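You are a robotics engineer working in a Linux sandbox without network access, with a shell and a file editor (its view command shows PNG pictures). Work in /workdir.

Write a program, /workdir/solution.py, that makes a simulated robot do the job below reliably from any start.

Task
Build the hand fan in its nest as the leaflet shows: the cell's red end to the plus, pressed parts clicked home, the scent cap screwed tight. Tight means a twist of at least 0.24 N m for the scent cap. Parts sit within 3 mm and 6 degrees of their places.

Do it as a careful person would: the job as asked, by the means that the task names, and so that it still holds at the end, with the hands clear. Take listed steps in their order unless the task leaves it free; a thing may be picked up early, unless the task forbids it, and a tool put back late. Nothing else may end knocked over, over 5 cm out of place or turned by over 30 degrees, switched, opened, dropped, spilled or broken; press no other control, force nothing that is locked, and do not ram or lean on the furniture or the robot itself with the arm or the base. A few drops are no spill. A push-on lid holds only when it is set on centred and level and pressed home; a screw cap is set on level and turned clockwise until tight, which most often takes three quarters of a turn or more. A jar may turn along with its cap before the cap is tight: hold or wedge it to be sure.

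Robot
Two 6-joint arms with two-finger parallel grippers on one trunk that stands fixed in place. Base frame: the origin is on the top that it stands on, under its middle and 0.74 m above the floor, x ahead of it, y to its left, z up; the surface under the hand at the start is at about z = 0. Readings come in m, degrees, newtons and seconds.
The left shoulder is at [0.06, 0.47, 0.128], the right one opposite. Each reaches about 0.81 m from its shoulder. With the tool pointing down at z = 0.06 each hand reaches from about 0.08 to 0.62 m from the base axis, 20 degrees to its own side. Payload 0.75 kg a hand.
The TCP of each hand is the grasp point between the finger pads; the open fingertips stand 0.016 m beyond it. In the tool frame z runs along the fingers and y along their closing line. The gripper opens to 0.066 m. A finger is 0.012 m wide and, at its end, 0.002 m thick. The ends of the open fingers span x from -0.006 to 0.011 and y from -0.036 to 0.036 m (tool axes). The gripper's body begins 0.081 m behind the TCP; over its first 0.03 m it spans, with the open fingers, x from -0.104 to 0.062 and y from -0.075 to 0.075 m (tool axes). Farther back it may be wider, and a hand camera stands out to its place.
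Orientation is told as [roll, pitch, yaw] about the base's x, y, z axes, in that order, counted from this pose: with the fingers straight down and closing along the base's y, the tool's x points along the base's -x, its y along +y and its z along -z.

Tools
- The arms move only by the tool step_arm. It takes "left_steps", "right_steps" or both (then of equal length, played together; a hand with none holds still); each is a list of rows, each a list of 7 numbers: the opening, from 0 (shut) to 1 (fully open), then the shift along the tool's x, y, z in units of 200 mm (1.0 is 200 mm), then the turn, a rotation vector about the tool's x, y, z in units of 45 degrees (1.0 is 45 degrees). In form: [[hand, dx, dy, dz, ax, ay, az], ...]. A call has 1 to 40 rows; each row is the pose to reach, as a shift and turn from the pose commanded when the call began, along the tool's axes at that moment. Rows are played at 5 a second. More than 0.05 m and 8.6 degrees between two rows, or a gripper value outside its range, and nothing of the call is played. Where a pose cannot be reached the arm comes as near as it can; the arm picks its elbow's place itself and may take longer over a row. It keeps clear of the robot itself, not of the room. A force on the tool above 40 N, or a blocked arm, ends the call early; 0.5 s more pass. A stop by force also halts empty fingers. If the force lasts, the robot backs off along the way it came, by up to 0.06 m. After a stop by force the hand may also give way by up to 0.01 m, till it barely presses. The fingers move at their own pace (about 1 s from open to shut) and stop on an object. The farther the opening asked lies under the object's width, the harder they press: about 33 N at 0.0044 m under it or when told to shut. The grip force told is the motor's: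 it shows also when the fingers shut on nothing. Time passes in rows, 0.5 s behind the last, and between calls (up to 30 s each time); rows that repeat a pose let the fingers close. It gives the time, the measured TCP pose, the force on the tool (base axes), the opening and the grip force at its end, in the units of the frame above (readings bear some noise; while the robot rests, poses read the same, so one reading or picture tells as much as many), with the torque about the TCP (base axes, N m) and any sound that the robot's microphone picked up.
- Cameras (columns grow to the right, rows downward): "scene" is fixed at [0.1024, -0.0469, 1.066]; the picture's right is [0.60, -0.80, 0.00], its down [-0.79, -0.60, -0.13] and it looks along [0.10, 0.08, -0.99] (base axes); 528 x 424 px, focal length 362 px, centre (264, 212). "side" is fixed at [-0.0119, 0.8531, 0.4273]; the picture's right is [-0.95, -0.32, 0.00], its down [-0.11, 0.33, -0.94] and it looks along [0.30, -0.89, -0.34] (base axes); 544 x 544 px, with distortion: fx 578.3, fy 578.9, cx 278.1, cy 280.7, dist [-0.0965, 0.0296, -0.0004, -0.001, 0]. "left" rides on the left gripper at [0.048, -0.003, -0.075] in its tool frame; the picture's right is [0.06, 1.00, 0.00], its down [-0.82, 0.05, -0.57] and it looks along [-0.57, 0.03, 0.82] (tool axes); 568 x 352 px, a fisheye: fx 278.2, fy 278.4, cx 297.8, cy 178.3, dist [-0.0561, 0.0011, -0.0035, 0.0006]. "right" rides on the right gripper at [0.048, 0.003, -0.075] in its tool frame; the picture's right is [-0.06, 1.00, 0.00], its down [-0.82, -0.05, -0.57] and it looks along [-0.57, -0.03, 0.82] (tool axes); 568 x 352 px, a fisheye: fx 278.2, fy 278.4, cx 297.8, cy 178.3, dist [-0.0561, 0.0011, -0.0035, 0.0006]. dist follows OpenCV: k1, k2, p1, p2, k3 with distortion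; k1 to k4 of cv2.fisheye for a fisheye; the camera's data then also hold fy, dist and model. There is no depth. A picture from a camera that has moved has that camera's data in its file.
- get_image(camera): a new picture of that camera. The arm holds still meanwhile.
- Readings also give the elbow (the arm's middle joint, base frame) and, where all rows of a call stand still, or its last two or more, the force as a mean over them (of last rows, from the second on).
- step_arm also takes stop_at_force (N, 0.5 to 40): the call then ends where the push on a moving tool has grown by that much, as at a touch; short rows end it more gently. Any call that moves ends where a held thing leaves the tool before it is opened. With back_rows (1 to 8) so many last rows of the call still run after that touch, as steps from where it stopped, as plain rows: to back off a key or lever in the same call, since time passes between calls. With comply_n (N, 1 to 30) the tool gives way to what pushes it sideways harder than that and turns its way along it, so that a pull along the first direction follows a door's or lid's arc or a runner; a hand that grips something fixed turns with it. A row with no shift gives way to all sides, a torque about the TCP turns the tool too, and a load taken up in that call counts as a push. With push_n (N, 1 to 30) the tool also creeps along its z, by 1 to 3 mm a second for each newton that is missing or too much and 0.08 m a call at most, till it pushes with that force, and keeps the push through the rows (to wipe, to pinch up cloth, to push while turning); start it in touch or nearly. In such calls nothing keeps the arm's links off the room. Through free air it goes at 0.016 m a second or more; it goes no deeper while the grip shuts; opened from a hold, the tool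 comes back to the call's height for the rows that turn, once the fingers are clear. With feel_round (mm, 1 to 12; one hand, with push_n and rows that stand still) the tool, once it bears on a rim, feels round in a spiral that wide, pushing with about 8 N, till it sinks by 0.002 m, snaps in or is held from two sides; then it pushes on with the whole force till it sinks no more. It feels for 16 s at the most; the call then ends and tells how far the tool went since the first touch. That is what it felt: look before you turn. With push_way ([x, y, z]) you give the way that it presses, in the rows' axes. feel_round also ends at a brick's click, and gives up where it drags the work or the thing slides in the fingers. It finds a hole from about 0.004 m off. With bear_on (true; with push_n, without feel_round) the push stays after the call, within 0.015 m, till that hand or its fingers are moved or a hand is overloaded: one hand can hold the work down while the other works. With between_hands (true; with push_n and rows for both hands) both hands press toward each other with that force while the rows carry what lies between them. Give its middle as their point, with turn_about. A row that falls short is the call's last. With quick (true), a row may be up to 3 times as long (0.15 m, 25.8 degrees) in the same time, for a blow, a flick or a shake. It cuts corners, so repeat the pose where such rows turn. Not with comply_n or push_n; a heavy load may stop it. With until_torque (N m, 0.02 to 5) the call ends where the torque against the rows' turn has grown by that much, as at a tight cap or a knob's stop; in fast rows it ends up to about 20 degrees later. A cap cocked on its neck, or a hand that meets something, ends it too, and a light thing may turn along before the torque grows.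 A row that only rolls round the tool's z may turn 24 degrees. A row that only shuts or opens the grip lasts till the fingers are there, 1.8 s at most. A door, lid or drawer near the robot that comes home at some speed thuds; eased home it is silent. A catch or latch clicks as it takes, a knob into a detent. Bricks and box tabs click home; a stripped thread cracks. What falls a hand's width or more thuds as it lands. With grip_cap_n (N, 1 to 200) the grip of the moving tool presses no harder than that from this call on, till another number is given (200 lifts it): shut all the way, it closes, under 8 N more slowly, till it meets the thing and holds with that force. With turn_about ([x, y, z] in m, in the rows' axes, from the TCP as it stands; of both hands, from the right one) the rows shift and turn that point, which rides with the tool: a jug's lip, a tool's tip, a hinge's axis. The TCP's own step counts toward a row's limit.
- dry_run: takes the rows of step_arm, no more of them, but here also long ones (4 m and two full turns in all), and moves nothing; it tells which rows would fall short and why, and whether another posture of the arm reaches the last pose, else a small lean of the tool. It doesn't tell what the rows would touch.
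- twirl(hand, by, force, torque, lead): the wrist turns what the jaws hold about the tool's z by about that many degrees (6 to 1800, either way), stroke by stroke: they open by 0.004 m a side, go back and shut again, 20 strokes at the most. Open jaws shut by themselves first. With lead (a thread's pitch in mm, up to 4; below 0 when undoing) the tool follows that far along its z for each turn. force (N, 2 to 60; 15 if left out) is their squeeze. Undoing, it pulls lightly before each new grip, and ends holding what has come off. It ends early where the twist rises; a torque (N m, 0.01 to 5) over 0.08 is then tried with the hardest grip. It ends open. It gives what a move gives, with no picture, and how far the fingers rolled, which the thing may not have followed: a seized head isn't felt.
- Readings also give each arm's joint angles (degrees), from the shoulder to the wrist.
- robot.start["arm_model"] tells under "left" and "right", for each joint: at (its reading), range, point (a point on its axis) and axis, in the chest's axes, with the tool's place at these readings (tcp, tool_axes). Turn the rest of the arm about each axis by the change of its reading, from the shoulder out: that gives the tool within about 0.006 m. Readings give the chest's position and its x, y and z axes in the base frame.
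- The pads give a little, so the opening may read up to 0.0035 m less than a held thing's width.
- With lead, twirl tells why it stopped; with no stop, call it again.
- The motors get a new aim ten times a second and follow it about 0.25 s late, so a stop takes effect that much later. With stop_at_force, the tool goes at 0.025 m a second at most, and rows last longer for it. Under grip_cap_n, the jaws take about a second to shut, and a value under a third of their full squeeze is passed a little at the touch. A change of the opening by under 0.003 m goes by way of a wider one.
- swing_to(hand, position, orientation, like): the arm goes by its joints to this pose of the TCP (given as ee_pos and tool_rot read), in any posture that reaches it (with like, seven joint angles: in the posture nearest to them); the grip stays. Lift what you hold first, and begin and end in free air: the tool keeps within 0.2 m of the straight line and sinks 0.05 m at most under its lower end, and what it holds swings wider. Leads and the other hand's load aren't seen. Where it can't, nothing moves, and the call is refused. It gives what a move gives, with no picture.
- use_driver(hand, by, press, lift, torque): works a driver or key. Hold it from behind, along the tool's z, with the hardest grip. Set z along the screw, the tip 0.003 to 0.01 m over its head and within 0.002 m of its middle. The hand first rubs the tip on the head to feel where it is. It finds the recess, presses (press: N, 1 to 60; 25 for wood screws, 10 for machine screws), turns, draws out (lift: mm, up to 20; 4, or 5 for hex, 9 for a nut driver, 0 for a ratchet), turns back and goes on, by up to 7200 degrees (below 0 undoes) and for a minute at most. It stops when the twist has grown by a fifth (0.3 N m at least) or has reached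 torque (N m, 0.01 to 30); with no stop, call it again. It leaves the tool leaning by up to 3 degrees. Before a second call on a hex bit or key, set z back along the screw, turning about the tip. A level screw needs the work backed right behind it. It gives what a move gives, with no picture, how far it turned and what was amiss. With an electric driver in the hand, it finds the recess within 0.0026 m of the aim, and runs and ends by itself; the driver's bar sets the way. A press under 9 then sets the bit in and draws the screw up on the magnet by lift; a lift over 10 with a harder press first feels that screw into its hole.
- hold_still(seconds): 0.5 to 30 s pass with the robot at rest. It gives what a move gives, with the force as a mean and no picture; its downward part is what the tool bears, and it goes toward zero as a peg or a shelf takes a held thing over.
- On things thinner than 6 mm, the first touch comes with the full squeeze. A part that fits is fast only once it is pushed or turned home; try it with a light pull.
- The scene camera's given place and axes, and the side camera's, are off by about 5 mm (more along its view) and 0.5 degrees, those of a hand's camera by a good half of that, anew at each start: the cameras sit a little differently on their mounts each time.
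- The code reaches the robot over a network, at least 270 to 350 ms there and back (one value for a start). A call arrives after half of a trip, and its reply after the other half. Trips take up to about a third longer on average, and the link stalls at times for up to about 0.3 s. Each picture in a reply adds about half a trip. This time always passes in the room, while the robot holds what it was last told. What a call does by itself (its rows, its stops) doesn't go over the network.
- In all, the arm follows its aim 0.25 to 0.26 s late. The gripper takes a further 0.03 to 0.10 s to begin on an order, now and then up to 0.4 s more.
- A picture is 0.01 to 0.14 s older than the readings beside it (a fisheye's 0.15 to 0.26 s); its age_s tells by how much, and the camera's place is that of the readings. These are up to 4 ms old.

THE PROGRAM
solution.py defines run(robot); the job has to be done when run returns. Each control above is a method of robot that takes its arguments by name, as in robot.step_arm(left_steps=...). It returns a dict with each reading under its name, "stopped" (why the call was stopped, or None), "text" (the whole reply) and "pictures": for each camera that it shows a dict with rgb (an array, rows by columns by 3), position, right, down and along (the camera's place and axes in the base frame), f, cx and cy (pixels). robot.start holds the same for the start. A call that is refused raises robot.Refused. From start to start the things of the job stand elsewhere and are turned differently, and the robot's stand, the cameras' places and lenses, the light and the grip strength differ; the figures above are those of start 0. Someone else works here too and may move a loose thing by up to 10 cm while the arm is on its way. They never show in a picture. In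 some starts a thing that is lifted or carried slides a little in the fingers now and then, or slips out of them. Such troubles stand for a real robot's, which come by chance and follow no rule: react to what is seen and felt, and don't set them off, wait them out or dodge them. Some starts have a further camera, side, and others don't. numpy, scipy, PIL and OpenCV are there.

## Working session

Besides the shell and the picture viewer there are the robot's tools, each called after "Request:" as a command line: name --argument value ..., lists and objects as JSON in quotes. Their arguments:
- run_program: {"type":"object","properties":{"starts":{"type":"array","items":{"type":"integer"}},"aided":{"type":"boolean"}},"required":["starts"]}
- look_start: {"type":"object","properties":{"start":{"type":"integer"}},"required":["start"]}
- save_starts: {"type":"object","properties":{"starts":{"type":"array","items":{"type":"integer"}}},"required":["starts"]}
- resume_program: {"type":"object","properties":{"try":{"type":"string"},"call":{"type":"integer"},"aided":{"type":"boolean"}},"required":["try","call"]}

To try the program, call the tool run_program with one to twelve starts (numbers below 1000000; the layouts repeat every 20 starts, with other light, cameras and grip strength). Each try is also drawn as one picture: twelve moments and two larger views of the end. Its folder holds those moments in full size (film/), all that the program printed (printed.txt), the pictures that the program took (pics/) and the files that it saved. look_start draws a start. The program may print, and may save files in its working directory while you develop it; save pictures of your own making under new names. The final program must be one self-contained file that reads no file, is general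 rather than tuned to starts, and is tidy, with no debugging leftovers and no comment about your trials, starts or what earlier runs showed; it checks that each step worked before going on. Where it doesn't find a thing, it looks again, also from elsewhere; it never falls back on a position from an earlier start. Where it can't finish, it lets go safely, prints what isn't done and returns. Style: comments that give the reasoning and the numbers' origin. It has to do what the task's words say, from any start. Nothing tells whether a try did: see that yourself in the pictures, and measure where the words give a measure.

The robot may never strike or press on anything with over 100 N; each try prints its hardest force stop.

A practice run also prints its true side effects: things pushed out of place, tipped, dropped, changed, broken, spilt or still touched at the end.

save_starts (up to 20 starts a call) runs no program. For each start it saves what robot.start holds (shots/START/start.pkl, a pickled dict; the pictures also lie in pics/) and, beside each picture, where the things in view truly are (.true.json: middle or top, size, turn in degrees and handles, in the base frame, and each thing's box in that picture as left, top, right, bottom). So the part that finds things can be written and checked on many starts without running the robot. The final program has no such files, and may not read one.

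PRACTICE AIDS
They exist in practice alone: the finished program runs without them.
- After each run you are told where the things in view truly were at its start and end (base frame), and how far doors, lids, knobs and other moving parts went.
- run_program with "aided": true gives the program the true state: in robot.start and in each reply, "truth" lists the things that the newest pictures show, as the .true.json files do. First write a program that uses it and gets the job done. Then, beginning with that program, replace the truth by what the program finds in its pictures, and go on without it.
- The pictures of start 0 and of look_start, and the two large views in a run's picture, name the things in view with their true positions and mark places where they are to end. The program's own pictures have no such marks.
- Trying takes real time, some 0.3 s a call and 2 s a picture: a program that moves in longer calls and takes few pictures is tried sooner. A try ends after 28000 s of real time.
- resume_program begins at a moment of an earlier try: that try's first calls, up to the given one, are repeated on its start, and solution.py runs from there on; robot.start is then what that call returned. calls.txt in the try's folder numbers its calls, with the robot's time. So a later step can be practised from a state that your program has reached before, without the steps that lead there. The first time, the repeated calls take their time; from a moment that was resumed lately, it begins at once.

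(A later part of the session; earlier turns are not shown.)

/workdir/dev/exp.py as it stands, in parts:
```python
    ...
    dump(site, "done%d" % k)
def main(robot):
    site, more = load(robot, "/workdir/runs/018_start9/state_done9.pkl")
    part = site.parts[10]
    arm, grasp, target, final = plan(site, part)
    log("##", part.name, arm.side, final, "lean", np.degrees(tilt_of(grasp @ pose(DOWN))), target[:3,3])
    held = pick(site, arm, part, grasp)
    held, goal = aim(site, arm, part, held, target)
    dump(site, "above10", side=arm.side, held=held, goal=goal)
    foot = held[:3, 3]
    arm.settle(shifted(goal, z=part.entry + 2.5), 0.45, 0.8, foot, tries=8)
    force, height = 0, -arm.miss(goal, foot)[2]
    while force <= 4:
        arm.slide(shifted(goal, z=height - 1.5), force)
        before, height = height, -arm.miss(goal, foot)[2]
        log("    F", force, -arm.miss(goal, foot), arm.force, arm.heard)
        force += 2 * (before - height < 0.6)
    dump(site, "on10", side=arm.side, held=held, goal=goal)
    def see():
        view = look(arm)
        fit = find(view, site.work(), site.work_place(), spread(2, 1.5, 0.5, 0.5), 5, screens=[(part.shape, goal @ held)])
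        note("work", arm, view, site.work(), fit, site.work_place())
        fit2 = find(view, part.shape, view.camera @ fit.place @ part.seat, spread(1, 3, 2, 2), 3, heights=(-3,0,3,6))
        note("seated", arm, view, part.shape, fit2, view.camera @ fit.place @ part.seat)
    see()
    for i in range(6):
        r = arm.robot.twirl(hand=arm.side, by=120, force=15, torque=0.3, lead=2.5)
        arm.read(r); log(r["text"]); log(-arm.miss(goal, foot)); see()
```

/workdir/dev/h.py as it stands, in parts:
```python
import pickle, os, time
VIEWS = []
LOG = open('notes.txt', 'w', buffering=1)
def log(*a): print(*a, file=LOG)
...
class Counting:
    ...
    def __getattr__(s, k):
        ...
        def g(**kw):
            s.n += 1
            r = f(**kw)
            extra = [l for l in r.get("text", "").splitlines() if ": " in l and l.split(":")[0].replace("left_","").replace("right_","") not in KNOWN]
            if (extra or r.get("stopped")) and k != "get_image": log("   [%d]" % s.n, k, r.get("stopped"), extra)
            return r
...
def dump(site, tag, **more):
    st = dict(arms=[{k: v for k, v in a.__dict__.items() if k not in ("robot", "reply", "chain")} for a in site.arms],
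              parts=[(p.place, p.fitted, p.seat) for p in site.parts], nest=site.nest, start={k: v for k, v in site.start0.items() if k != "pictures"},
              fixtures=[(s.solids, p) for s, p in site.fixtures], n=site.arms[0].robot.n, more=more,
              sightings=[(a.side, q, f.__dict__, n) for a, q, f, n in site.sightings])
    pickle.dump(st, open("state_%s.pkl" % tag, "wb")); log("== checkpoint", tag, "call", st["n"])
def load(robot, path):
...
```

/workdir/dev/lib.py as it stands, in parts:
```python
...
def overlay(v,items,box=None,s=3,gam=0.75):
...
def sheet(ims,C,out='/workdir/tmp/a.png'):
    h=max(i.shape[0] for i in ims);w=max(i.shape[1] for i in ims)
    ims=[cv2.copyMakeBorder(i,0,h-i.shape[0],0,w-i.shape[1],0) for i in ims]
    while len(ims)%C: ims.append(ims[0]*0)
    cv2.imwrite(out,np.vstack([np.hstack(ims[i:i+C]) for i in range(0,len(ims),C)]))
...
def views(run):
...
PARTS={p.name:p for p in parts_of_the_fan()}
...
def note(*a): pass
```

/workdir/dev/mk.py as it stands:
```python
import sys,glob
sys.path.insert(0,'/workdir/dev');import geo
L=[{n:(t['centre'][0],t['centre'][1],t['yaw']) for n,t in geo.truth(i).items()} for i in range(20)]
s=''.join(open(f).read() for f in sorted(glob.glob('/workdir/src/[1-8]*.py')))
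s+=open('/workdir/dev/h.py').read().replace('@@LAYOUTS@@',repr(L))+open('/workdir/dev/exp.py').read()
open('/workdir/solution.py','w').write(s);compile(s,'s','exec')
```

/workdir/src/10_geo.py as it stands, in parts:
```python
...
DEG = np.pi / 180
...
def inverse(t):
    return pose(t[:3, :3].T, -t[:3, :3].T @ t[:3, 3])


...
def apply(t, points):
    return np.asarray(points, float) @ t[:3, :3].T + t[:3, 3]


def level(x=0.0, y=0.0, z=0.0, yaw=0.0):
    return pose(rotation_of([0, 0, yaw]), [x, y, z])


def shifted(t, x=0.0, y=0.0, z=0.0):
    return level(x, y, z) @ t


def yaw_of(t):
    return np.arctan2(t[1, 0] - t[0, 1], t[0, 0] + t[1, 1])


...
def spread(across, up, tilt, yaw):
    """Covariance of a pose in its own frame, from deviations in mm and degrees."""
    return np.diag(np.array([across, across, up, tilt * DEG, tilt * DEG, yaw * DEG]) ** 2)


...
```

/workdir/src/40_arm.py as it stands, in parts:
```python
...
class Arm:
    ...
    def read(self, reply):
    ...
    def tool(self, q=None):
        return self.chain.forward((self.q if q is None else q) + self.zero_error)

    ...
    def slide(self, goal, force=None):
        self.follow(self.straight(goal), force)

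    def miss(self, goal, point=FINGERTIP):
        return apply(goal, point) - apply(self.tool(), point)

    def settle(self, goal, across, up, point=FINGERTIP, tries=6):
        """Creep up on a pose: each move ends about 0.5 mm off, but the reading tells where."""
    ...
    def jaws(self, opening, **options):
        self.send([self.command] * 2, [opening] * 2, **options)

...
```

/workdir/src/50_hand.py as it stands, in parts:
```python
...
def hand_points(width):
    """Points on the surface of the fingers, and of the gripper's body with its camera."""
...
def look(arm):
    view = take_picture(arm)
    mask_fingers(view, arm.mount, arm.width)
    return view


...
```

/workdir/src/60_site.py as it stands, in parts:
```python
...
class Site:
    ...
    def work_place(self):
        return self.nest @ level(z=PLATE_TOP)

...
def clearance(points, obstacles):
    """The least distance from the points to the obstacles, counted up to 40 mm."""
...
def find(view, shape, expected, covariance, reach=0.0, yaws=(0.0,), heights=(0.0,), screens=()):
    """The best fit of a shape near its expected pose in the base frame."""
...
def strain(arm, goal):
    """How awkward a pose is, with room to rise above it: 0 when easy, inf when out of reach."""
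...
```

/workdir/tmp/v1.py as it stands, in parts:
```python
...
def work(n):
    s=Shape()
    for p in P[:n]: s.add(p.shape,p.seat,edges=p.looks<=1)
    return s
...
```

Request:
resume_program --try "018_start9" --call 563 --aided true

```text
start 9: the program ran to its end; ended at 801 s after 53 calls; force stops 0; side effects: hf grille is still touched; hf cap is still touched; picture: runs/019_start9/film.png
truly, at the start (base frame, m): front shell middle [0.147, 0.288, 0.017], turned -159.0 degrees; power key middle [0.172, 0.159, 0.006], turned 163.0 degrees; speed board middle [0.425, 0.206, 0.014], turned 32.0 degrees; scent pad middle [0.128, -0.226, 0.005], turned 64.0 degrees; motor middle [0.331, 0.216, 0.014], turned -30.0 degrees; five-blade impeller middle [0.189, 0.045, 0.008], turned -148.0 degrees; short cell middle [0.24, -0.129, 0.009], turned 74.0 degrees; handle cover middle [0.33, -0.175, 0.01], turned -93.0 degrees; speed wheel middle [0.132, -0.057, 0.006], turned 111.0 degrees; back grille middle [0.312, -0.291, 0.015], turned 87.0 degrees; scent cap middle [0.169, -0.358, 0.007], turned -110.0 degrees; hand fan leaflet middle [0.489, -0.06, 0.133], turned -90.0 degrees; short cell rest middle [0.22, -0.175, 0.004], turned 0.0 degrees; three-blade propeller middle [0.284, -0.469, 0.01], turned -70.0 degrees
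truly, at the end (base frame, m): front shell middle [0.248, -0.06, 0.027], turned -90.0 degrees; motor middle [0.3, -0.06, 0.03], turned -52.0 degrees; five-blade impeller middle [0.3, -0.06, 0.042], turned -163.0 degrees; handle cover middle [0.211, -0.06, 0.045], turned -90.0 degrees; speed wheel middle [0.245, -0.06, 0.061], turned 173.0 degrees; back grille middle [0.301, -0.06, 0.053], turned 109.0 degrees; scent cap middle [0.301, -0.06, 0.072], turned 131.0 degrees; short cell rest middle [0.22, -0.175, 0.004], turned 0.0 degrees; hand fan leaflet middle [0.489, -0.06, 0.133], turned -90.0 degrees; three-blade propeller middle [0.284, -0.469, 0.01], turned -70.0 degrees
```

```bash
cd /workdir && cut -c1-250 runs/019_start9/notes.txt | grep -v "^left\|chest\|elbow\|joints allow" 
```

```text
  plan 1.0020321673511081 2.2807667901259257e-08
## scent cap right True lean 10.000000000000012 [300.06 -62.12  67.1 ]
  v0 r scent cap sup 0.96 n 78 [-1.78 -3.32 -0.45  0.02  0.   -0.  ] [0.16 0.17 0.48 0.69 0.68 6.  ]
  v1 r scent cap sup 0.88 n 78 [ 0.15  0.03 -0.7  -0.13  0.17 -0.  ] [0.16 0.17 0.39 0.67 0.67 6.  ]
  miss [0.01 0.49 0.06]
  width 28.8 22.4
  v2 r scent cap held sup 0.85 n 52 [ 0.2   0.44  0.12 -0.03  0.31  0.  ] [0.19 0.19 0.31 0.83 0.82 2.  ]
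  v3 r scent cap held sup 0.87 n 54 [-0.05 -0.03 -0.7  -0.17  0.4   0.  ] [0.23 0.24 0.48 0.89 0.88 1.  ]
  v4 r work sup 0.79 n 395 [ 0.07 -0.6   0.9  -0.75 -0.26 -0.08] [0.2  0.22 0.2  0.29 0.28 0.1 ]
== checkpoint above10 call 581
    F 0 [-0.46  0.02  8.35] [ 6.8 10.8 -0.1] []
    F 0 [-0.54 -0.39  3.79] [-5.  -5.9 -1.7] []
    F 0 [0.12 0.21 2.46] [3.  5.1 8.1] []
    F 0 [0.12 0.21 2.46] [2.8 4.3 7.1] []
    F 2 [ 0.03 -0.35  1.85] [ 3.9  6.7 10.5] []
    F 2 [ 0.08 -0.2   1.97] [-7.1 -9.9  5.1] []
    F 4 [ 0.18 -0.18  1.88] [ 2.6  5.  12.8] []
== checkpoint on10 call 596
  v5 r work sup 0.80 n 399 [ 0.13 -0.36  1.21 -0.54 -0.15 -0.  ] [0.16 0.19 0.13 0.26 0.24 0.09]
  v6 r seated sup 0.80 n 51 [-0.2  -0.32  4.32  0.    0.39 -0.  ] [0.38 0.33 0.63 1.55 1.31 2.  ]
   [599] twirl None ['fingers rolled: 120.0', 'strokes: 2']
time: 772.8
right_ee_pos: [0.3044, -0.0641, 0.0784]
right_tool_rot: [-7.9, -6.6, -77.7]
right_force: [0.1, 0.5, 3.0]
right_mean force: [1.12, 1.62, 4.72]
right_torque: [-0.02, 0.09, 0.07]
right_width: 0.0453
right_grasp_force: 0.1
right_joint angles: [58.5, 33.9, 0.0, 69.3, 1.2, 86.9, 136.4]
fingers rolled: 120.0
strokes: 2
[-0.03 -3.61 -6.94]
  v7 r work sup 0.60 n 691 [ 0.07  0.82  1.16 -0.15  0.17 -0.03] [0.07 0.1  0.11 0.13 0.08 0.06]
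  v8 r seated sup 0.89 n 54 [-0.26 -2.32  0.3  -2.87 -0.39 -0.  ] [0.15 0.51 0.56 0.82 0.87 2.  ]
   [602] twirl the jaws are shut, and hold nothing ['fingers rolled: 0.0', 'strokes: 0', 'stopped: the jaws are shut, and hold nothing']
time: 782.0
right_ee_pos: [0.3043, -0.0643, 0.0772]
right_tool_rot: [-8.0, -6.8, -77.7]
right_force: [-2.8, -3.5, 1.8]
right_mean force: [-2.89, -4.23, 1.7]
right_torque: [0.17, -0.17, -0.05]
right_width: 0.0302
right_grasp_force: 17.0
right_joint angles: [58.5, 34.1, 0.0, 69.2, 1.1, 87.1, 136.5]
fingers rolled: 0.0
strokes: 0
stopped: the jaws are shut, and hold nothing
[-0.16 -3.91 -8.12]
  v9 r work sup 0.61 n 692 [ 0.07  0.77  1.13 -0.17  0.16  0.04] [0.07 0.1  0.11 0.13 0.08 0.06]
  v10 r seated sup 0.87 n 55 [-0.24 -2.18  0.47 -2.53 -0.77 -0.  ] [0.15 0.5  0.54 0.8  0.89 2.  ]
   [605] twirl the jaws are shut, and hold nothing ['fingers rolled: 0.0', 'strokes: 0', 'stopped: the jaws are shut, and hold nothing']
time: 786.2
right_ee_pos: [0.3044, -0.0643, 0.0773]
right_tool_rot: [-8.0, -6.8, -77.7]
right_force: [-2.6, -2.6, 1.7]
right_mean force: [-2.96, -4.22, 1.68]
right_torque: [0.14, -0.13, -0.03]
right_width: 0.03
right_grasp_force: 17.4
right_joint angles: [58.5, 34.2, 0.0, 69.1, 1.1, 87.1, 136.5]
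fingers rolled: 0.0
strokes: 0
stopped: the jaws are shut, and hold nothing
[-0.05 -3.9  -8.03]
  v11 r work sup 0.59 n 697 [ 0.11  0.67  1.18 -0.17  0.23  0.03] [0.07 0.1  0.11 0.13 0.08 0.06]
  v12 r seated sup 0.91 n 55 [-0.24 -2.24  0.44 -2.7  -0.72  0.  ] [0.15 0.5  0.54 0.81 0.88 2.  ]
   [608] twirl the jaws are shut, and hold nothing ['fingers rolled: 0.0', 'strokes: 0', 'stopped: the jaws are shut, and hold nothing']
time: 790.6
right_ee_pos: [0.3044, -0.0644, 0.0773]
right_tool_rot: [-8.0, -6.9, -77.7]
right_force: [-3.6, -4.1, 1.3]
right_mean force: [-3.01, -4.03, 1.61]
right_torque: [0.2, -0.17, -0.04]
right_width: 0.0302
right_grasp_force: 17.0
right_joint angles: [58.5, 34.2, 0.0, 69.1, 1.1, 87.2, 136.5]
fingers rolled: 0.0
strokes: 0
stopped: the jaws are shut, and hold nothing
[-0.06 -4.04 -8.03]
  v13 r work sup 0.59 n 698 [ 0.09  0.66  1.24 -0.17  0.26 -0.01] [0.07 0.1  0.11 0.13 0.08 0.06]
  v14 r seated sup 0.91 n 56 [-0.25 -2.35  0.29 -2.78 -0.68 -0.  ] [0.15 0.49 0.53 0.8  0.87 2.  ]
   [611] twirl the jaws are shut, and hold nothing ['fingers rolled: 0.0', 'strokes: 0', 'stopped: the jaws are shut, and hold nothing']
time: 794.9
right_ee_pos: [0.3045, -0.0643, 0.0773]
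right_tool_rot: [-8.0, -6.9, -77.8]
right_force: [0.6, 2.1, 3.0]
right_mean force: [0.95, 2.48, 4.86]
right_torque: [0.03, -0.03, -0.01]
right_width: 0.0302
right_grasp_force: 17.1
right_joint angles: [58.5, 34.2, 0.0, 69.1, 1.1, 87.2, 136.5]
fingers rolled: 0.0
strokes: 0
stopped: the jaws are shut, and hold nothing
[ 0.04 -3.93 -8.03]
  v15 r work sup 0.59 n 697 [-0.08  0.21  1.16 -0.28  0.33 -0.03] [0.07 0.11 0.12 0.13 0.09 0.06]
  v16 r seated sup 0.89 n 56 [-0.23 -2.39  0.3  -2.96 -0.53  0.  ] [0.15 0.51 0.56 0.81 0.87 2.  ]
   [614] twirl the jaws are shut, and hold nothing ['fingers rolled: 0.0', 'strokes: 0', 'stopped: the jaws are shut, and hold nothing']
time: 799.2
right_ee_pos: [0.3045, -0.0645, 0.0773]
right_tool_rot: [-8.0, -7.0, -77.7]
right_force: [2.3, 4.4, 3.1]
right_mean force: [3.05, 5.34, 5.25]
right_torque: [0.03, -0.05, 0.01]
right_width: 0.0302
right_grasp_force: 17.2
right_joint angles: [58.5, 34.2, 0.0, 69.1, 1.0, 87.2, 136.5]
fingers rolled: 0.0
strokes: 0
stopped: the jaws are shut, and hold nothing
[ 0.06 -4.17 -8.04]
  v17 r work sup 0.58 n 697 [ 0.14  0.51  1.18 -0.18  0.3   0.03] [0.07 0.1  0.11 0.13 0.08 0.06]
  v18 r seated sup 0.89 n 54 [-0.22 -2.37  0.31 -2.91 -0.34  0.  ] [0.15 0.53 0.58 0.83 0.87 2.  ]
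```

```bash
cd /workdir && cat > tmp/v2.py <<'E'
exec(open('/workdir/dev/lib.py').read())
V=views('019')
sheet([overlay(V[i],[(PARTS['scent cap'].shape,V[j].place)],s=500,box=(np.array([298,150.]),110)) for i,j in ((4,3),(6,6),(8,8))],3)
a=cv2.imread('/workdir/runs/019_start9/film.png');print(a.shape)
E
python3 tmp/v2.py; ls runs/019_start9/film; tail -5 runs/019_start9/calls.txt | cut -c1-200
```

```text
(1000, 1280, 3)
00_575s.png
01_606s.png
02_606s.png
03_639s.png
04_677s.png
05_677s.png
06_714s.png
07_714s.png
08_752s.png
09_792s.png
10_792s.png
11_801s.png
612 795.9 s step_arm
613 796.2 s get_image
614 799.2 s twirl
615 800.2 s step_arm
616 800.5 s get_image
```

View /workdir/tmp/a.png

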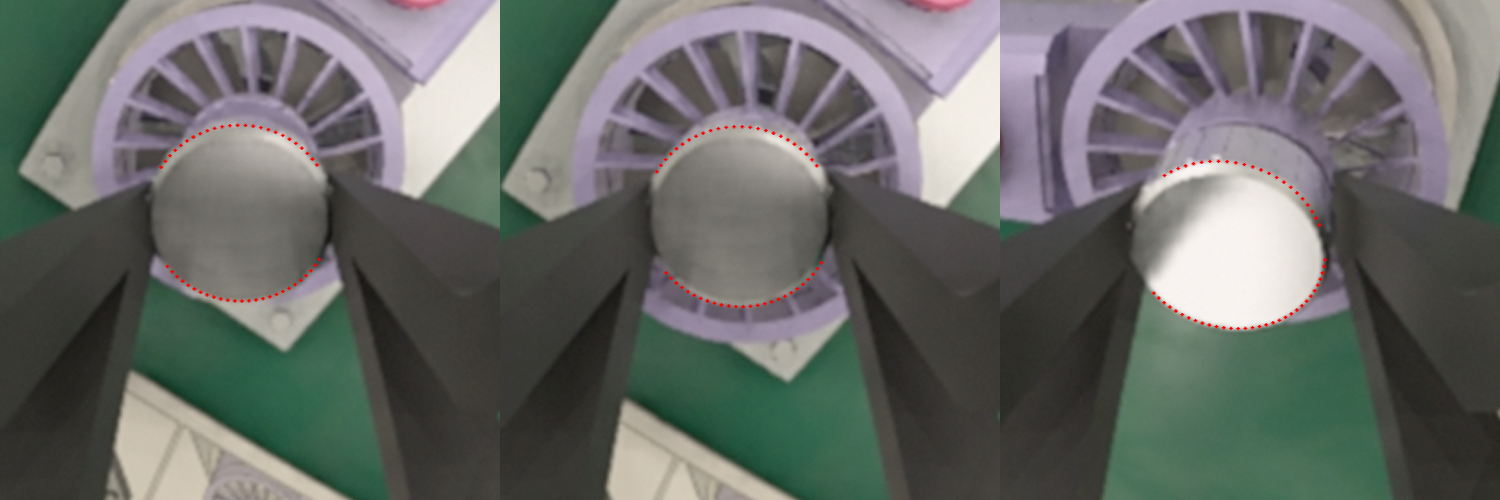

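View /workdir/runs/019_start9/film.png

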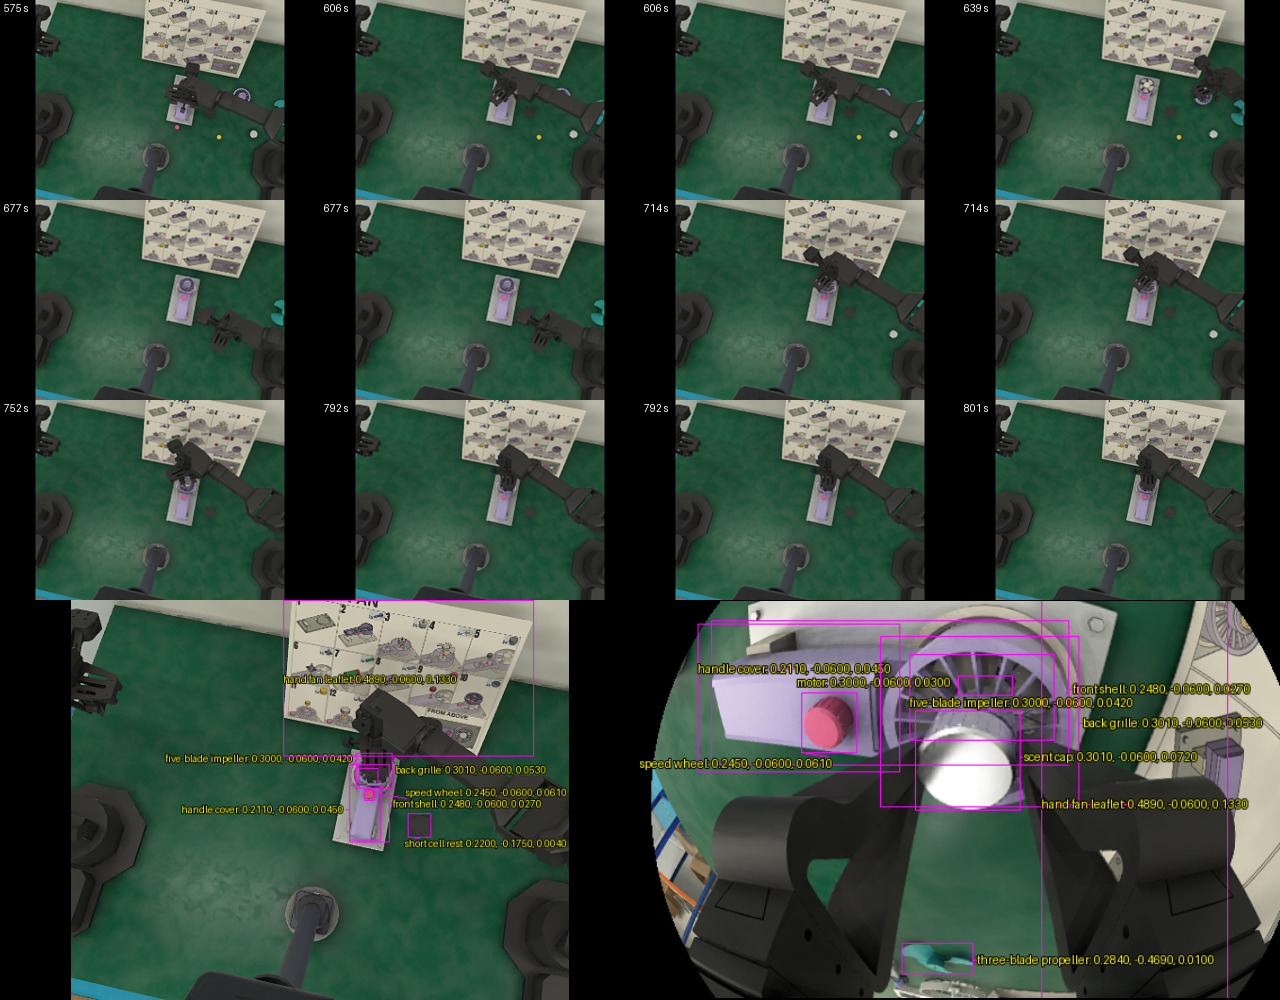

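```bash
cd /workdir && python3 - <<'E'
s=open('dev/exp.py').read()
s=s[:s.index('def main')]+'''def main(robot):
    site, more = load(robot, "/workdir/runs/019_start9/state_on10.pkl")
    part = site.parts[10]; arm = site.arms[1]; held, goal = more["held"], more["goal"]
    foot = held[:3, 3]
    def see():
        view = look(arm)
        fit = find(view, site.work(), site.work_place(), spread(2, 1.5, 0.5, 0.5), 5, screens=[(part.shape, goal @ held)])
        note("work", arm, view, site.work(), fit, site.work_place())
        fit2 = find(view, part.shape, view.camera @ fit.place @ part.seat, spread(0.3, 3, 0.5, 2), 3, heights=(-3,0,3,6))
        note("seated", arm, view, part.shape, fit2, view.camera @ fit.place @ part.seat)
    cap = shifted(goal @ held, z=2)
    def at(a): return cap @ level(yaw=a*DEG) @ inverse(held)
    log([(a, round(strain(arm, at(a)), 1), round(clearance(apply(at(a), np.vstack(hand_points(40))), site.fixtures))) for a in range(-180, 181, 20)])
    a = 0
    for stroke in range(6):
        arm.jaws(0.0, grip_cap_n=200)
        log("grip", arm.width, arm.squeeze, -arm.miss(goal, foot), arm.torque)
        for k in range(9):
            a -= 10
            arm.slide(at(a), 2)
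            tz = arm.torque @ arm.tool()[:3, 2]
            log("   ", a, "turn %.1f" % np.degrees(yaw_of(inverse(cap) @ arm.tool() @ held)), -arm.miss(at(a), foot), "tz %.2f" % tz, "dq %.2f" % np.degrees(arm.command - arm.q)[5], arm.torque, arm.force, "w %.1f" % arm.width, arm.heard)
        if abs(tz) > 0.6: break
        arm.slide(at(a + 2), 0)
        arm.jaws(40)
        a += 90
        for b in range(a - 80, a + 1, 40): arm.slide(at(b), 0)
        arm.settle(at(a), 0.7, 0.7, foot)
        see()
    arm.jaws(40); arm.slide(shifted(arm.tool(), z=30), 0); see()
'''
open('dev/exp.py','w').write(s)
E
python3 dev/mk.py
```

```text
(no output)
```

Request:
resume_program --try "019_start9" --call 596 --aided true

```text
start 9: the program ran to its end; ended at 934 s after 134 calls; force stops 0; side effects: none; picture: runs/020_start9/film.png
truly, at the start (base frame, m): front shell middle [0.147, 0.288, 0.017], turned -159.0 degrees; power key middle [0.172, 0.159, 0.006], turned 163.0 degrees; speed board middle [0.425, 0.206, 0.014], turned 32.0 degrees; scent pad middle [0.128, -0.226, 0.005], turned 64.0 degrees; motor middle [0.331, 0.216, 0.014], turned -30.0 degrees; five-blade impeller middle [0.189, 0.045, 0.008], turned -148.0 degrees; short cell middle [0.24, -0.129, 0.009], turned 74.0 degrees; handle cover middle [0.33, -0.175, 0.01], turned -93.0 degrees; speed wheel middle [0.132, -0.057, 0.006], turned 111.0 degrees; back grille middle [0.312, -0.291, 0.015], turned 87.0 degrees; scent cap middle [0.169, -0.358, 0.007], turned -110.0 degrees; hand fan leaflet middle [0.489, -0.06, 0.133], turned -90.0 degrees; short cell rest middle [0.22, -0.175, 0.004], turned 0.0 degrees; three-blade propeller middle [0.284, -0.469, 0.01], turned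 -70.0 degrees
truly, at the end (base frame, m): front shell middle [0.247, -0.06, 0.027], turned -90.0 degrees; scent pad middle [0.299, -0.06, 0.068], turned 48.0 degrees; five-blade impeller middle [0.299, -0.06, 0.042], turned -163.0 degrees; handle cover middle [0.21, -0.06, 0.045], turned -90.0 degrees; speed wheel middle [0.243, -0.06, 0.061], turned 173.0 degrees; back grille middle [0.299, -0.06, 0.053], turned 109.0 degrees; scent cap middle [0.299, -0.06, 0.07], turned 82.0 degrees; hand fan leaflet middle [0.489, -0.06, 0.133], turned -90.0 degrees; short cell rest middle [0.22, -0.175, 0.004], turned 0.0 degrees; three-blade propeller middle [0.284, -0.469, 0.01], turned -70.0 degrees
```

```bash
cd /workdir && cut -c1-170 runs/020_start9/notes.txt | sed 's/np.float64//g' 
```

```text
[(-180, (1.3), 40), (-160, inf, 40), (-140, (1.2), 40), (-120, (0.6), 40), (-100, (0.3), 40), (-80, (0.1), 40), (-60, np
grip 29.3 32.6 [ 0.58 -0.18  1.87] [0.16 0.08 0.  ]
    -10 turn -9.6 [ 0.55 -0.03 -0.1 ] tz -0.15 dq 0.34 [0.   0.07 0.14] [6.7 9.6 4. ] w 29.3 []
    -20 turn -19.6 [ 0.61 -0.01 -0.07] tz -0.16 dq 0.46 [0.05 0.04 0.15] [ 6.2 10.   2.7] w 29.3 []
    -30 turn -29.5 [ 0.23 -0.3  -0.35] tz -0.13 dq 0.45 [-0.08  0.06  0.14] [5.7 9.3 2.4] w 29.3 []
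    -40 turn -39.7 [ 0.11 -0.25 -0.38] tz -0.14 dq 0.15 [-0.03  0.13  0.14] [5.9 8.  3.2] w 29.3 []
    -50 turn -49.5 [-0.11 -0.23 -0.65] tz -0.15 dq 0.44 [-0.02  0.06  0.16] [7.  9.2 2.4] w 29.3 []
    -60 turn -59.5 [ 0.09 -0.41 -0.78] tz -0.14 dq 0.39 [-0.02  0.08  0.15] [5.6 9.1 2.2] w 29.3 []
    -70 turn -69.4 [-0.21 -0.17 -0.67] tz -0.16 dq 0.54 [-0.05  0.02  0.17] [5.6 8.7 2.4] w 29.3 []
    -80 turn -79.8 [-0.09 -0.67 -1.02] tz -0.12 dq 0.09 [-0.07  0.15  0.14] [ 5.2  8.8 -0.1] w 29.3 []
    -90 turn -89.4 [-0.17 -0.58 -1.23] tz -0.07 dq 0.60 [-0.06  0.15  0.09] [5.5 8.6 1.7] w 29.3 []
  v0 r work sup 0.76 n 414 [-0.16 -0.68  1.34 -0.34 -0.08 -0.27] [0.15 0.19 0.13 0.25 0.23 0.09]
  v1 r seated sup 0.71 n 78 [-0.07 -0.16  3.5   0.09 -0.05  0.  ] [0.15 0.12 0.33 0.47 0.45 2.  ]
grip 29.0 32.7 [0.08 0.02 1.57] [0.02 0.07 0.07]
    -10 turn -9.5 [-0.41  0.12 -0.78] tz -0.11 dq 0.46 [-0.06  0.04  0.12] [ 6.3 10.1  2.3] w 29.0 []
    -20 turn -19.4 [-0.42 -0.01 -0.75] tz -0.09 dq 0.50 [-0.07  0.01  0.1 ] [5.9 9.5 1.7] w 29.0 []
    -30 turn -29.4 [-0.45 -0.23 -0.65] tz -0.15 dq 0.35 [-0.06  0.07  0.16] [5.3 7.8 2.1] w 29.0 []
    -40 turn -39.7 [-0.53 -0.14 -0.93] tz -0.08 dq 0.32 [-0.16  0.03  0.11] [6.  8.9 2.4] w 29.0 []
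    -50 turn -49.3 [-0.64 -0.15 -0.94] tz -0.10 dq 0.57 [-0.15  0.03  0.13] [6.5 9.6 1.4] w 29.0 []
    -60 turn -59.4 [-0.55 -0.33 -1.14] tz -0.08 dq 0.56 [-0.15  0.06  0.11] [4.9 9.2 2.7] w 29.0 []
    -70 turn -69.5 [-0.79 -0.81 -1.09] tz -0.10 dq 0.35 [-0.01  0.02  0.1 ] [4.4 7.7 0.5] w 29.0 []
    -80 turn -79.6 [-0.51 -1.21 -1.1 ] tz -0.09 dq 0.39 [0.04 0.15 0.1 ] [ 3.6  6.8 -0.3] w 29.0 []
    -90 turn -89.5 [-0.49 -0.97 -1.43] tz -0.10 dq 0.54 [-0.12  0.24  0.14] [6.2 8.2 1.5] w 29.0 []
  v2 r work sup 0.78 n 411 [-0.44 -0.17  1.12 -0.1   0.09 -0.31] [0.15 0.18 0.13 0.25 0.23 0.09]
  v3 r seated sup 0.73 n 78 [-0.13 -0.1   3.29  0.06 -0.09  0.  ] [0.14 0.12 0.32 0.47 0.45 2.  ]
grip 29.0 33.0 [0.48 0.54 1.28] [0.01 0.05 0.12]
    -10 turn -9.7 [ 0.11 -0.11 -0.74] tz -0.10 dq 0.29 [-0.12  0.1   0.11] [ 6.  10.7  2.5] w 29.0 []
    -20 turn -19.5 [-0.07 -0.33 -0.78] tz -0.14 dq 0.49 [-0.06  0.04  0.15] [6.7 9.2 0. ] w 29.0 []
    -30 turn -29.5 [ 0.03 -0.33 -0.89] tz -0.14 dq 0.44 [-0.08  0.09  0.15] [ 6.6 10.3  1.5] w 29.0 []
    -40 turn -39.6 [ 0.2  -0.54 -0.94] tz -0.14 dq 0.41 [0.04 0.   0.14] [ 5.5  8.3 -0.2] w 29.0 []
    -50 turn -49.9 [-0.36 -0.68 -1.23] tz -0.12 dq 0.22 [ 0.07 -0.07  0.11] [ 5.2  7.5 -0.3] w 29.0 []
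    -60 turn -59.7 [-0.31 -0.66 -1.26] tz -0.13 dq 0.25 [-0.05  0.06  0.14] [6.6 9.7 0.2] w 29.0 []
    -70 turn -69.6 [-0.34 -1.   -1.21] tz -0.12 dq 0.32 [-0.14  0.14  0.15] [6.5 9.2 0.8] w 29.0 []
    -80 turn -79.9 [-0.36 -1.28 -1.51] tz -0.08 dq 0.20 [0.05 0.07 0.08] [ 3.5  5.8 -0.7] w 29.0 []
    -90 turn -89.9 [-0.5  -1.27 -1.53] tz -0.07 dq 0.33 [-0.11  0.2   0.1 ] [6.5 8.7 1.3] w 29.0 []
  v4 r work sup 0.77 n 405 [-0.57 -0.63  1.19 -0.2   0.02 -0.18] [0.16 0.19 0.13 0.26 0.24 0.09]
  v5 r seated sup 0.72 n 78 [-0.09 -0.11  2.83  0.1  -0.05  0.  ] [0.15 0.12 0.32 0.47 0.45 2.  ]
grip 28.9 33.4 [0.25 0.66 1.16] [ 0.02  0.07 -0.06]
    -10 turn -9.7 [-0.23  0.4  -0.82] tz -0.13 dq 0.39 [-0.15  0.04  0.15] [ 7.7 11.3  2.6] w 28.9 []
    -20 turn -19.6 [ 0.02 -0.01 -0.98] tz -0.11 dq 0.50 [-0.1   0.04  0.12] [ 7.7 10.7  0.6] w 28.9 []
    -30 turn -29.5 [-0.16 -0.1  -1.2 ] tz -0.11 dq 0.40 [-0.1   0.07  0.12] [ 7.1 11.   1.5] w 28.9 []
    -40 turn -39.6 [-0.09 -0.26 -1.34] tz -0.06 dq 0.48 [-0.15 -0.01  0.09] [6.4 9.7 1. ] w 28.9 []
    -50 turn -49.5 [-0.17 -0.58 -1.37] tz -0.11 dq 0.42 [-0.09  0.07  0.13] [7.1 9.5 0.7] w 28.9 []
    -60 turn -59.7 [-0.08 -0.63 -1.53] tz -0.12 dq 0.43 [-0.1   0.06  0.14] [5.3 8.9 0.7] w 28.9 []
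    -70 turn -69.5 [-0.36 -0.87 -1.57] tz -0.12 dq 0.62 [-0.18  0.04  0.15] [6.7 9.4 0.4] w 28.9 []
    -80 turn -79.6 [-0.19 -1.33 -1.61] tz -0.14 dq 0.51 [-0.18  0.14  0.18] [6.  8.6 0.7] w 28.9 []
    -90 turn -90.0 [-0.35 -1.36 -1.73] tz -0.10 dq 0.11 [-0.13  0.2   0.14] [ 5.8  7.9 -0.1] w 28.9 []
  v6 r work sup 0.76 n 410 [-0.86 -0.01  1.17 -0.08  0.01  0.08] [0.16 0.19 0.13 0.25 0.24 0.09]
  v7 r seated sup 0.74 n 78 [-0.39 -0.11  3.02  0.08  0.28 -0.  ] [0.15 0.12 0.34 0.47 0.46 2.  ]
grip 28.6 33.4 [-0.31  0.04  1.77] [ 0.06 -0.05 -0.07]
    -10 turn -9.6 [-0.28  0.29 -0.32] tz -0.14 dq 0.33 [-0.2   0.08  0.16] [6.5 9.1 2.5] w 28.6 []
    -20 turn -19.7 [-0.14  0.16 -0.05] tz -0.10 dq 0.35 [-0.17 -0.03  0.13] [5.7 9.4 2.9] w 28.6 []
    -30 turn -29.7 [-0.31  0.03 -0.44] tz -0.11 dq 0.27 [-0.09  0.05  0.12] [ 5.1 10.   1.8] w 28.6 []
    -40 turn -39.5 [-0.58  0.32 -0.43] tz -0.13 dq 0.32 [-0.11  0.09  0.15] [ 6.6 10.7  1.7] w 28.6 []
    -50 turn -49.6 [-0.33  0.64 -0.54] tz -0.15 dq 0.30 [-0.13  0.05  0.17] [5.7 8.9 2.7] w 28.6 []
    -60 turn -59.9 [-0.38  0.49 -0.56] tz -0.11 dq -0.00 [ 0.04 -0.02  0.1 ] [4.1 5.4 0. ] w 28.6 []
    -70 turn -69.6 [-0.64 -0.07 -0.76] tz -0.10 dq 0.39 [-0.16  0.12  0.13] [6.4 9.7 0.6] w 28.6 []
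    -80 turn -79.7 [-0.29  0.17 -0.8 ] tz -0.15 dq 0.29 [-0.18  0.14  0.19] [5.8 9.1 0.6] w 28.6 []
    -90 turn -89.9 [-0.3  -1.24 -0.77] tz -0.09 dq -0.01 [-0.03  0.22  0.12] [6.4 8.7 0.8] w 28.6 []
  v8 r work sup 0.78 n 410 [-0.88 -0.25  1.26 -0.23  0.07  0.01] [0.16 0.19 0.13 0.26 0.24 0.09]
  v9 r seated sup 0.68 n 78 [-0.48 -0.22  2.97  0.13  0.15 -0.  ] [0.15 0.12 0.33 0.47 0.46 2.  ]
grip 28.400000000000002 33.0 [ 0.28 -0.14  2.17] [ 0.02  0.05 -0.06]
    -10 turn -9.7 [ 0.1  -0.    0.01] tz -0.13 dq 0.36 [-0.1  -0.01  0.15] [ 6.7 10.8  2.6] w 28.4 []
    -20 turn -19.7 [-0.05 -0.07 -0.1 ] tz -0.12 dq 0.44 [-0.13  0.08  0.13] [ 6.6 10.   2.7] w 28.4 []
    -30 turn -29.5 [ 0.2  -0.16 -0.14] tz -0.12 dq 0.60 [-0.15  0.01  0.14] [5.3 9.4 2.9] w 28.4 []
    -40 turn -39.8 [-0.19 -0.24 -0.34] tz -0.13 dq 0.32 [ 0.   -0.03  0.13] [4.9 8.3 1.6] w 28.4 []
    -50 turn -50.0 [-0.25 -0.67 -0.27] tz -0.09 dq 0.10 [ 0.06 -0.02  0.08] [2.6 4.1 0.6] w 28.4 []
    -60 turn -59.6 [-0.36 -0.51 -0.47] tz -0.12 dq 0.37 [-0.16  0.09  0.15] [6.  9.3 1.9] w 28.4 []
    -70 turn -69.5 [-0.52 -0.75 -0.69] tz -0.15 dq 0.47 [-0.12  0.1   0.17] [5.9 8.6 1.8] w 28.4 []
    -80 turn -79.9 [-0.39 -0.69 -0.8 ] tz -0.10 dq 0.23 [-0.02  0.08  0.11] [4.7 6.8 1.7] w 28.4 []
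    -90 turn -90.0 [-0.41 -1.02 -0.76] tz -0.08 dq -0.01 [-0.08  0.27  0.12] [6.6 7.4 1.6] w 28.4 []
  v10 r work sup 0.78 n 414 [-0.91 -0.19  1.17 -0.24 -0.03  0.11] [0.15 0.19 0.13 0.25 0.23 0.09]
  v11 r seated sup 0.72 n 78 [-0.18 -0.36  2.36 -0.15 -0.05  0.  ] [0.15 0.12 0.35 0.47 0.46 2.  ]
  v12 r work sup 0.75 n 432 [-0.63 -0.27  1.03 -0.19 -0.21  0.  ] [0.21 0.22 0.18 0.3  0.31 0.1 ]
  v13 r seated sup 0.88 n 78 [-0.13 -0.16  2.68  0.12 -0.1   0.  ] [0.15 0.12 0.44 0.47 0.47 2.  ]
```

```bash
cd /workdir && python3 - <<'E'
s=open('dev/exp.py').read()
a=s.index("    log([(a, round(strain")
s=s[:a]+'''    a = 0
    for stroke in range(16):
        arm.jaws(0.0, grip_cap_n=200)
        out = []
        for k in range(6):
            a -= 15
            arm.slide(at(a), 2)
            out.append(-arm.torque @ arm.tool()[:3, 2])
        log(stroke, "w %.1f" % arm.width, np.array(out), -arm.miss(at(a), foot), arm.heard)
        arm.slide(at(a + 2), 0)
        arm.jaws(40)
        a += 90
        for b in range(a - 80, a + 1, 40): arm.slide(at(b), 0)
        arm.settle(at(a), 0.7, 0.7, foot)
        see()
        dump(site, "stroke%d" % stroke, side=arm.side, held=held, goal=goal)
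        log([(t["centre"], t["yaw"], t["tilt"], t["foot_top_z"]) for t in TRUTH[-1] if t["name"] in ("scent cap", "back grille")])
        if max(out) > 0.3: break
    arm.jaws(40); arm.slide(shifted(arm.tool(), z=30), 0); see()
'''
open('dev/exp.py','w').write(s)
s=open('dev/h.py').read()
s=s.replace("            r = f(**kw)\n","            r = f(**kw)\n            if k == 'get_image' and 'truth' in r: TRUTH.append(r['truth']['things'] if isinstance(r['truth'], dict) else r['truth'])\n").replace("VIEWS = []","VIEWS = []; TRUTH = []")
open('dev/h.py','w').write(s)
E
python3 dev/mk.py
```

```text
(no output)
```

Request:
resume_program --try "019_start9" --call 596 --aided true

```text
start 9: the program ran to its end; ended at 993 s after 171 calls; force stops 0; side effects: none; picture: runs/021_start9/film.png
truly, at the start (base frame, m): front shell middle [0.147, 0.288, 0.017], turned -159.0 degrees; power key middle [0.172, 0.159, 0.006], turned 163.0 degrees; speed board middle [0.425, 0.206, 0.014], turned 32.0 degrees; scent pad middle [0.128, -0.226, 0.005], turned 64.0 degrees; motor middle [0.331, 0.216, 0.014], turned -30.0 degrees; five-blade impeller middle [0.189, 0.045, 0.008], turned -148.0 degrees; short cell middle [0.24, -0.129, 0.009], turned 74.0 degrees; handle cover middle [0.33, -0.175, 0.01], turned -93.0 degrees; speed wheel middle [0.132, -0.057, 0.006], turned 111.0 degrees; back grille middle [0.312, -0.291, 0.015], turned 87.0 degrees; scent cap middle [0.169, -0.358, 0.007], turned -110.0 degrees; hand fan leaflet middle [0.489, -0.06, 0.133], turned -90.0 degrees; short cell rest middle [0.22, -0.175, 0.004], turned 0.0 degrees; three-blade propeller middle [0.284, -0.469, 0.01], turned -70.0 degrees
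truly, at the end (base frame, m): front shell middle [0.247, -0.061, 0.027], turned -90.0 degrees; five-blade impeller middle [0.3, -0.06, 0.042], turned -163.0 degrees; handle cover middle [0.211, -0.06, 0.045], turned -90.0 degrees; speed wheel middle [0.244, -0.06, 0.061], turned 172.0 degrees; back grille middle [0.3, -0.061, 0.053], turned 64.0 degrees; scent cap middle [0.3, -0.061, 0.07], turned -155.0 degrees; hand fan leaflet middle [0.489, -0.06, 0.133], turned -90.0 degrees; short cell rest middle [0.22, -0.175, 0.004], turned 0.0 degrees; three-blade propeller middle [0.284, -0.469, 0.01], turned -70.0 degrees
```

```bash
cd /workdir && cut -c1-170 runs/021_start9/notes.txt | grep -v "r work\|== check" | sed 's/\] \[0.1[0-9] 0.1[0-9].*/]/' 
```

```text
0 w 29.3 [0.14 0.12 0.17 0.19 0.15 0.12] [ 0.25 -0.36 -1.04] []
  v1 r seated sup 0.79 n 78 [-0.12 -0.15  3.74  0.16 -0.12  0.  ]
[([0.3, -0.061, 0.053], 109.0, 0, [0.038, 0.067]), ([0.3, -0.061, 0.072], 163.0, 0, [0.066, 0.079])]
1 w 28.9 [0.14 0.1  0.11 0.12 0.1  0.09] [ 0.04 -1.99  0.85] []
  v3 r seated sup 0.73 n 78 [-0.47 -0.44  4.02 -0.15  0.23 -0.  ]
[([0.299, -0.06, 0.053], 109.0, 0, [0.038, 0.067]), ([0.299, -0.06, 0.072], 75.0, 0, [0.065, 0.078])]
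2 w 28.8 [0.15 0.14 0.11 0.13 0.08 0.08] [-0.4  -1.01 -0.46] []
  v5 r seated sup 0.69 n 78 [-0.05 -0.17  2.86  0.12 -0.03  0.  ]
[([0.3, -0.061, 0.053], 109.0, 0, [0.038, 0.067]), ([0.3, -0.061, 0.071], -14.0, 0, [0.065, 0.078])]
3 w 29.0 [0.15 0.12 0.07 0.13 0.1  0.06] [-0.3  -1.31  0.24] []
  v7 r seated sup 0.72 n 78 [-0.05 -0.16  2.36  0.15 -0.04  0.  ]
[([0.299, -0.06, 0.053], 109.0, 0, [0.038, 0.067]), ([0.299, -0.06, 0.071], -102.0, 0, [0.065, 0.078])]
4 w 28.7 [0.15 0.15 0.1  0.13 0.09 0.08] [-0.5  -1.22 -1.04] []
  v9 r seated sup 0.77 n 78 [-0.17 -0.36  2.59 -0.16 -0.08  0.  ]
[([0.3, -0.061, 0.053], 109.0, 0, [0.038, 0.067]), ([0.3, -0.061, 0.071], 170.0, 0, [0.064, 0.077])]
5 w 28.7 [0.13 0.12 0.12 0.13 0.1  0.06] [-0.01 -1.81  1.56] []
  v11 r seated sup 0.69 n 78 [-0.13 -0.23  1.7   0.13 -0.09  0.  ]
[([0.299, -0.06, 0.053], 109.0, 0, [0.038, 0.067]), ([0.299, -0.06, 0.07], 82.0, 0, [0.064, 0.077])]
6 w 28.5 [0.13 0.1  0.12 0.1  0.11 0.1 ] [-0.96 -1.33 -1.73] []
  v13 r seated sup 0.69 n 78 [-0.09 -0.2   1.38  0.09 -0.09  0.  ]
[([0.3, -0.061, 0.053], 109.0, 0, [0.038, 0.067]), ([0.3, -0.061, 0.07], -6.0, 0, [0.064, 0.077])]
7 w 28.8 [0.12 0.07 0.12 0.12 0.09 0.26] [-0.89 -0.99 -1.14] []
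  v15 r seated sup 0.65 n 78 [-0.1  -0.2   1.08  0.1  -0.14  0.  ]
[([0.3, -0.06, 0.053], 107.0, 0, [0.038, 0.067]), ([0.3, -0.06, 0.07], -95.0, 0, [0.063, 0.076])]
8 w 28.8 [0.33 0.38 0.43 0.3  0.32 0.3 ] [-2.02  0.52 -0.64] []
  v17 r seated sup 0.76 n 78 [-0.27 -0.45  1.56 -0.12 -0.11  0.  ]
[([0.3, -0.061, 0.053], 64.0, 0, [0.038, 0.067]), ([0.3, -0.061, 0.07], -155.0, 0, [0.063, 0.076])]
  v19 r seated sup 0.82 n 78 [-0.58 -0.25  2.59  0.15  0.29 -0.  ]
```

```bash
cd /workdir && grep "checkpoint stroke[67]" runs/021_start9/notes.txt; python3 - <<'E'
s=open('dev/exp.py').read()
s=s.replace("019_start9/state_on10","021_start9/state_stroke6")
a=s.index("    a = 0\n")
s=s[:a]+'''    a = 0
    def truth():
        arm.robot.get_image(camera="right")
        return [(t["yaw"], t["tilt"], t["centre"][2]) for t in TRUTH[-1] if t["name"] in ("scent cap", "back grille")]
    for steps in ([20, 20, 20], [5]*18):
        arm.jaws(0.0, grip_cap_n=200)
        for k in steps:
            a -= k
            arm.slide(at(a), 0)
            log(a, "turn %.1f" % np.degrees(yaw_of(inverse(cap) @ arm.tool() @ held)), -arm.miss(at(a), foot), "tz %.2f" % (-arm.torque @ arm.tool()[:3, 2]), "dq %.2f" % np.degrees(arm.command - arm.q)[5], arm.torque, arm.force, "w %.1f" % arm.width, arm.heard, truth())
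        arm.slide(at(a + 2), 0)
        arm.jaws(40)
        for b in np.linspace(a, 0, 4)[1:]: arm.slide(at(b), 0)
        a = 0
        arm.settle(at(a), 0.7, 0.7, foot)
        log(truth())
        if len(steps) == 3: dump(site, "near", side=arm.side, held=held, goal=goal)
    r = arm.robot.get_image(camera="right"); log(r["truth"]); log(r["text"])
    arm.jaws(40); arm.slide(shifted(arm.tool(), z=30), 0); see()
'''
open('dev/exp.py','w').write(s)
E
python3 dev/mk.py
```

```text
== checkpoint stroke6 call 727
== checkpoint stroke7 call 747
```

Request:
resume_program --try "021_start9" --call 727 --aided true

```text
start 9: the program ran to its end; ended at 1007 s after 69 calls; force stops 0; side effects: none; picture: runs/022_start9/film.png
truly, at the start (base frame, m): front shell middle [0.147, 0.288, 0.017], turned -159.0 degrees; power key middle [0.172, 0.159, 0.006], turned 163.0 degrees; speed board middle [0.425, 0.206, 0.014], turned 32.0 degrees; scent pad middle [0.128, -0.226, 0.005], turned 64.0 degrees; motor middle [0.331, 0.216, 0.014], turned -30.0 degrees; five-blade impeller middle [0.189, 0.045, 0.008], turned -148.0 degrees; short cell middle [0.24, -0.129, 0.009], turned 74.0 degrees; handle cover middle [0.33, -0.175, 0.01], turned -93.0 degrees; speed wheel middle [0.132, -0.057, 0.006], turned 111.0 degrees; back grille middle [0.312, -0.291, 0.015], turned 87.0 degrees; scent cap middle [0.169, -0.358, 0.007], turned -110.0 degrees; hand fan leaflet middle [0.489, -0.06, 0.133], turned -90.0 degrees; short cell rest middle [0.22, -0.175, 0.004], turned 0.0 degrees; three-blade propeller middle [0.284, -0.469, 0.01], turned -70.0 degrees
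truly, at the end (base frame, m): front shell middle [0.247, -0.06, 0.027], turned -90.0 degrees; five-blade impeller middle [0.299, -0.06, 0.042], turned -163.0 degrees; handle cover middle [0.21, -0.06, 0.045], turned -90.0 degrees; speed wheel middle [0.243, -0.06, 0.061], turned 173.0 degrees; back grille middle [0.299, -0.06, 0.053], turned 64.0 degrees; scent cap middle [0.299, -0.06, 0.07], turned -152.0 degrees; hand fan leaflet middle [0.489, -0.06, 0.133], turned -90.0 degrees; short cell rest middle [0.22, -0.175, 0.004], turned 0.0 degrees; three-blade propeller middle [0.284, -0.469, 0.01], turned -70.0 degrees
```

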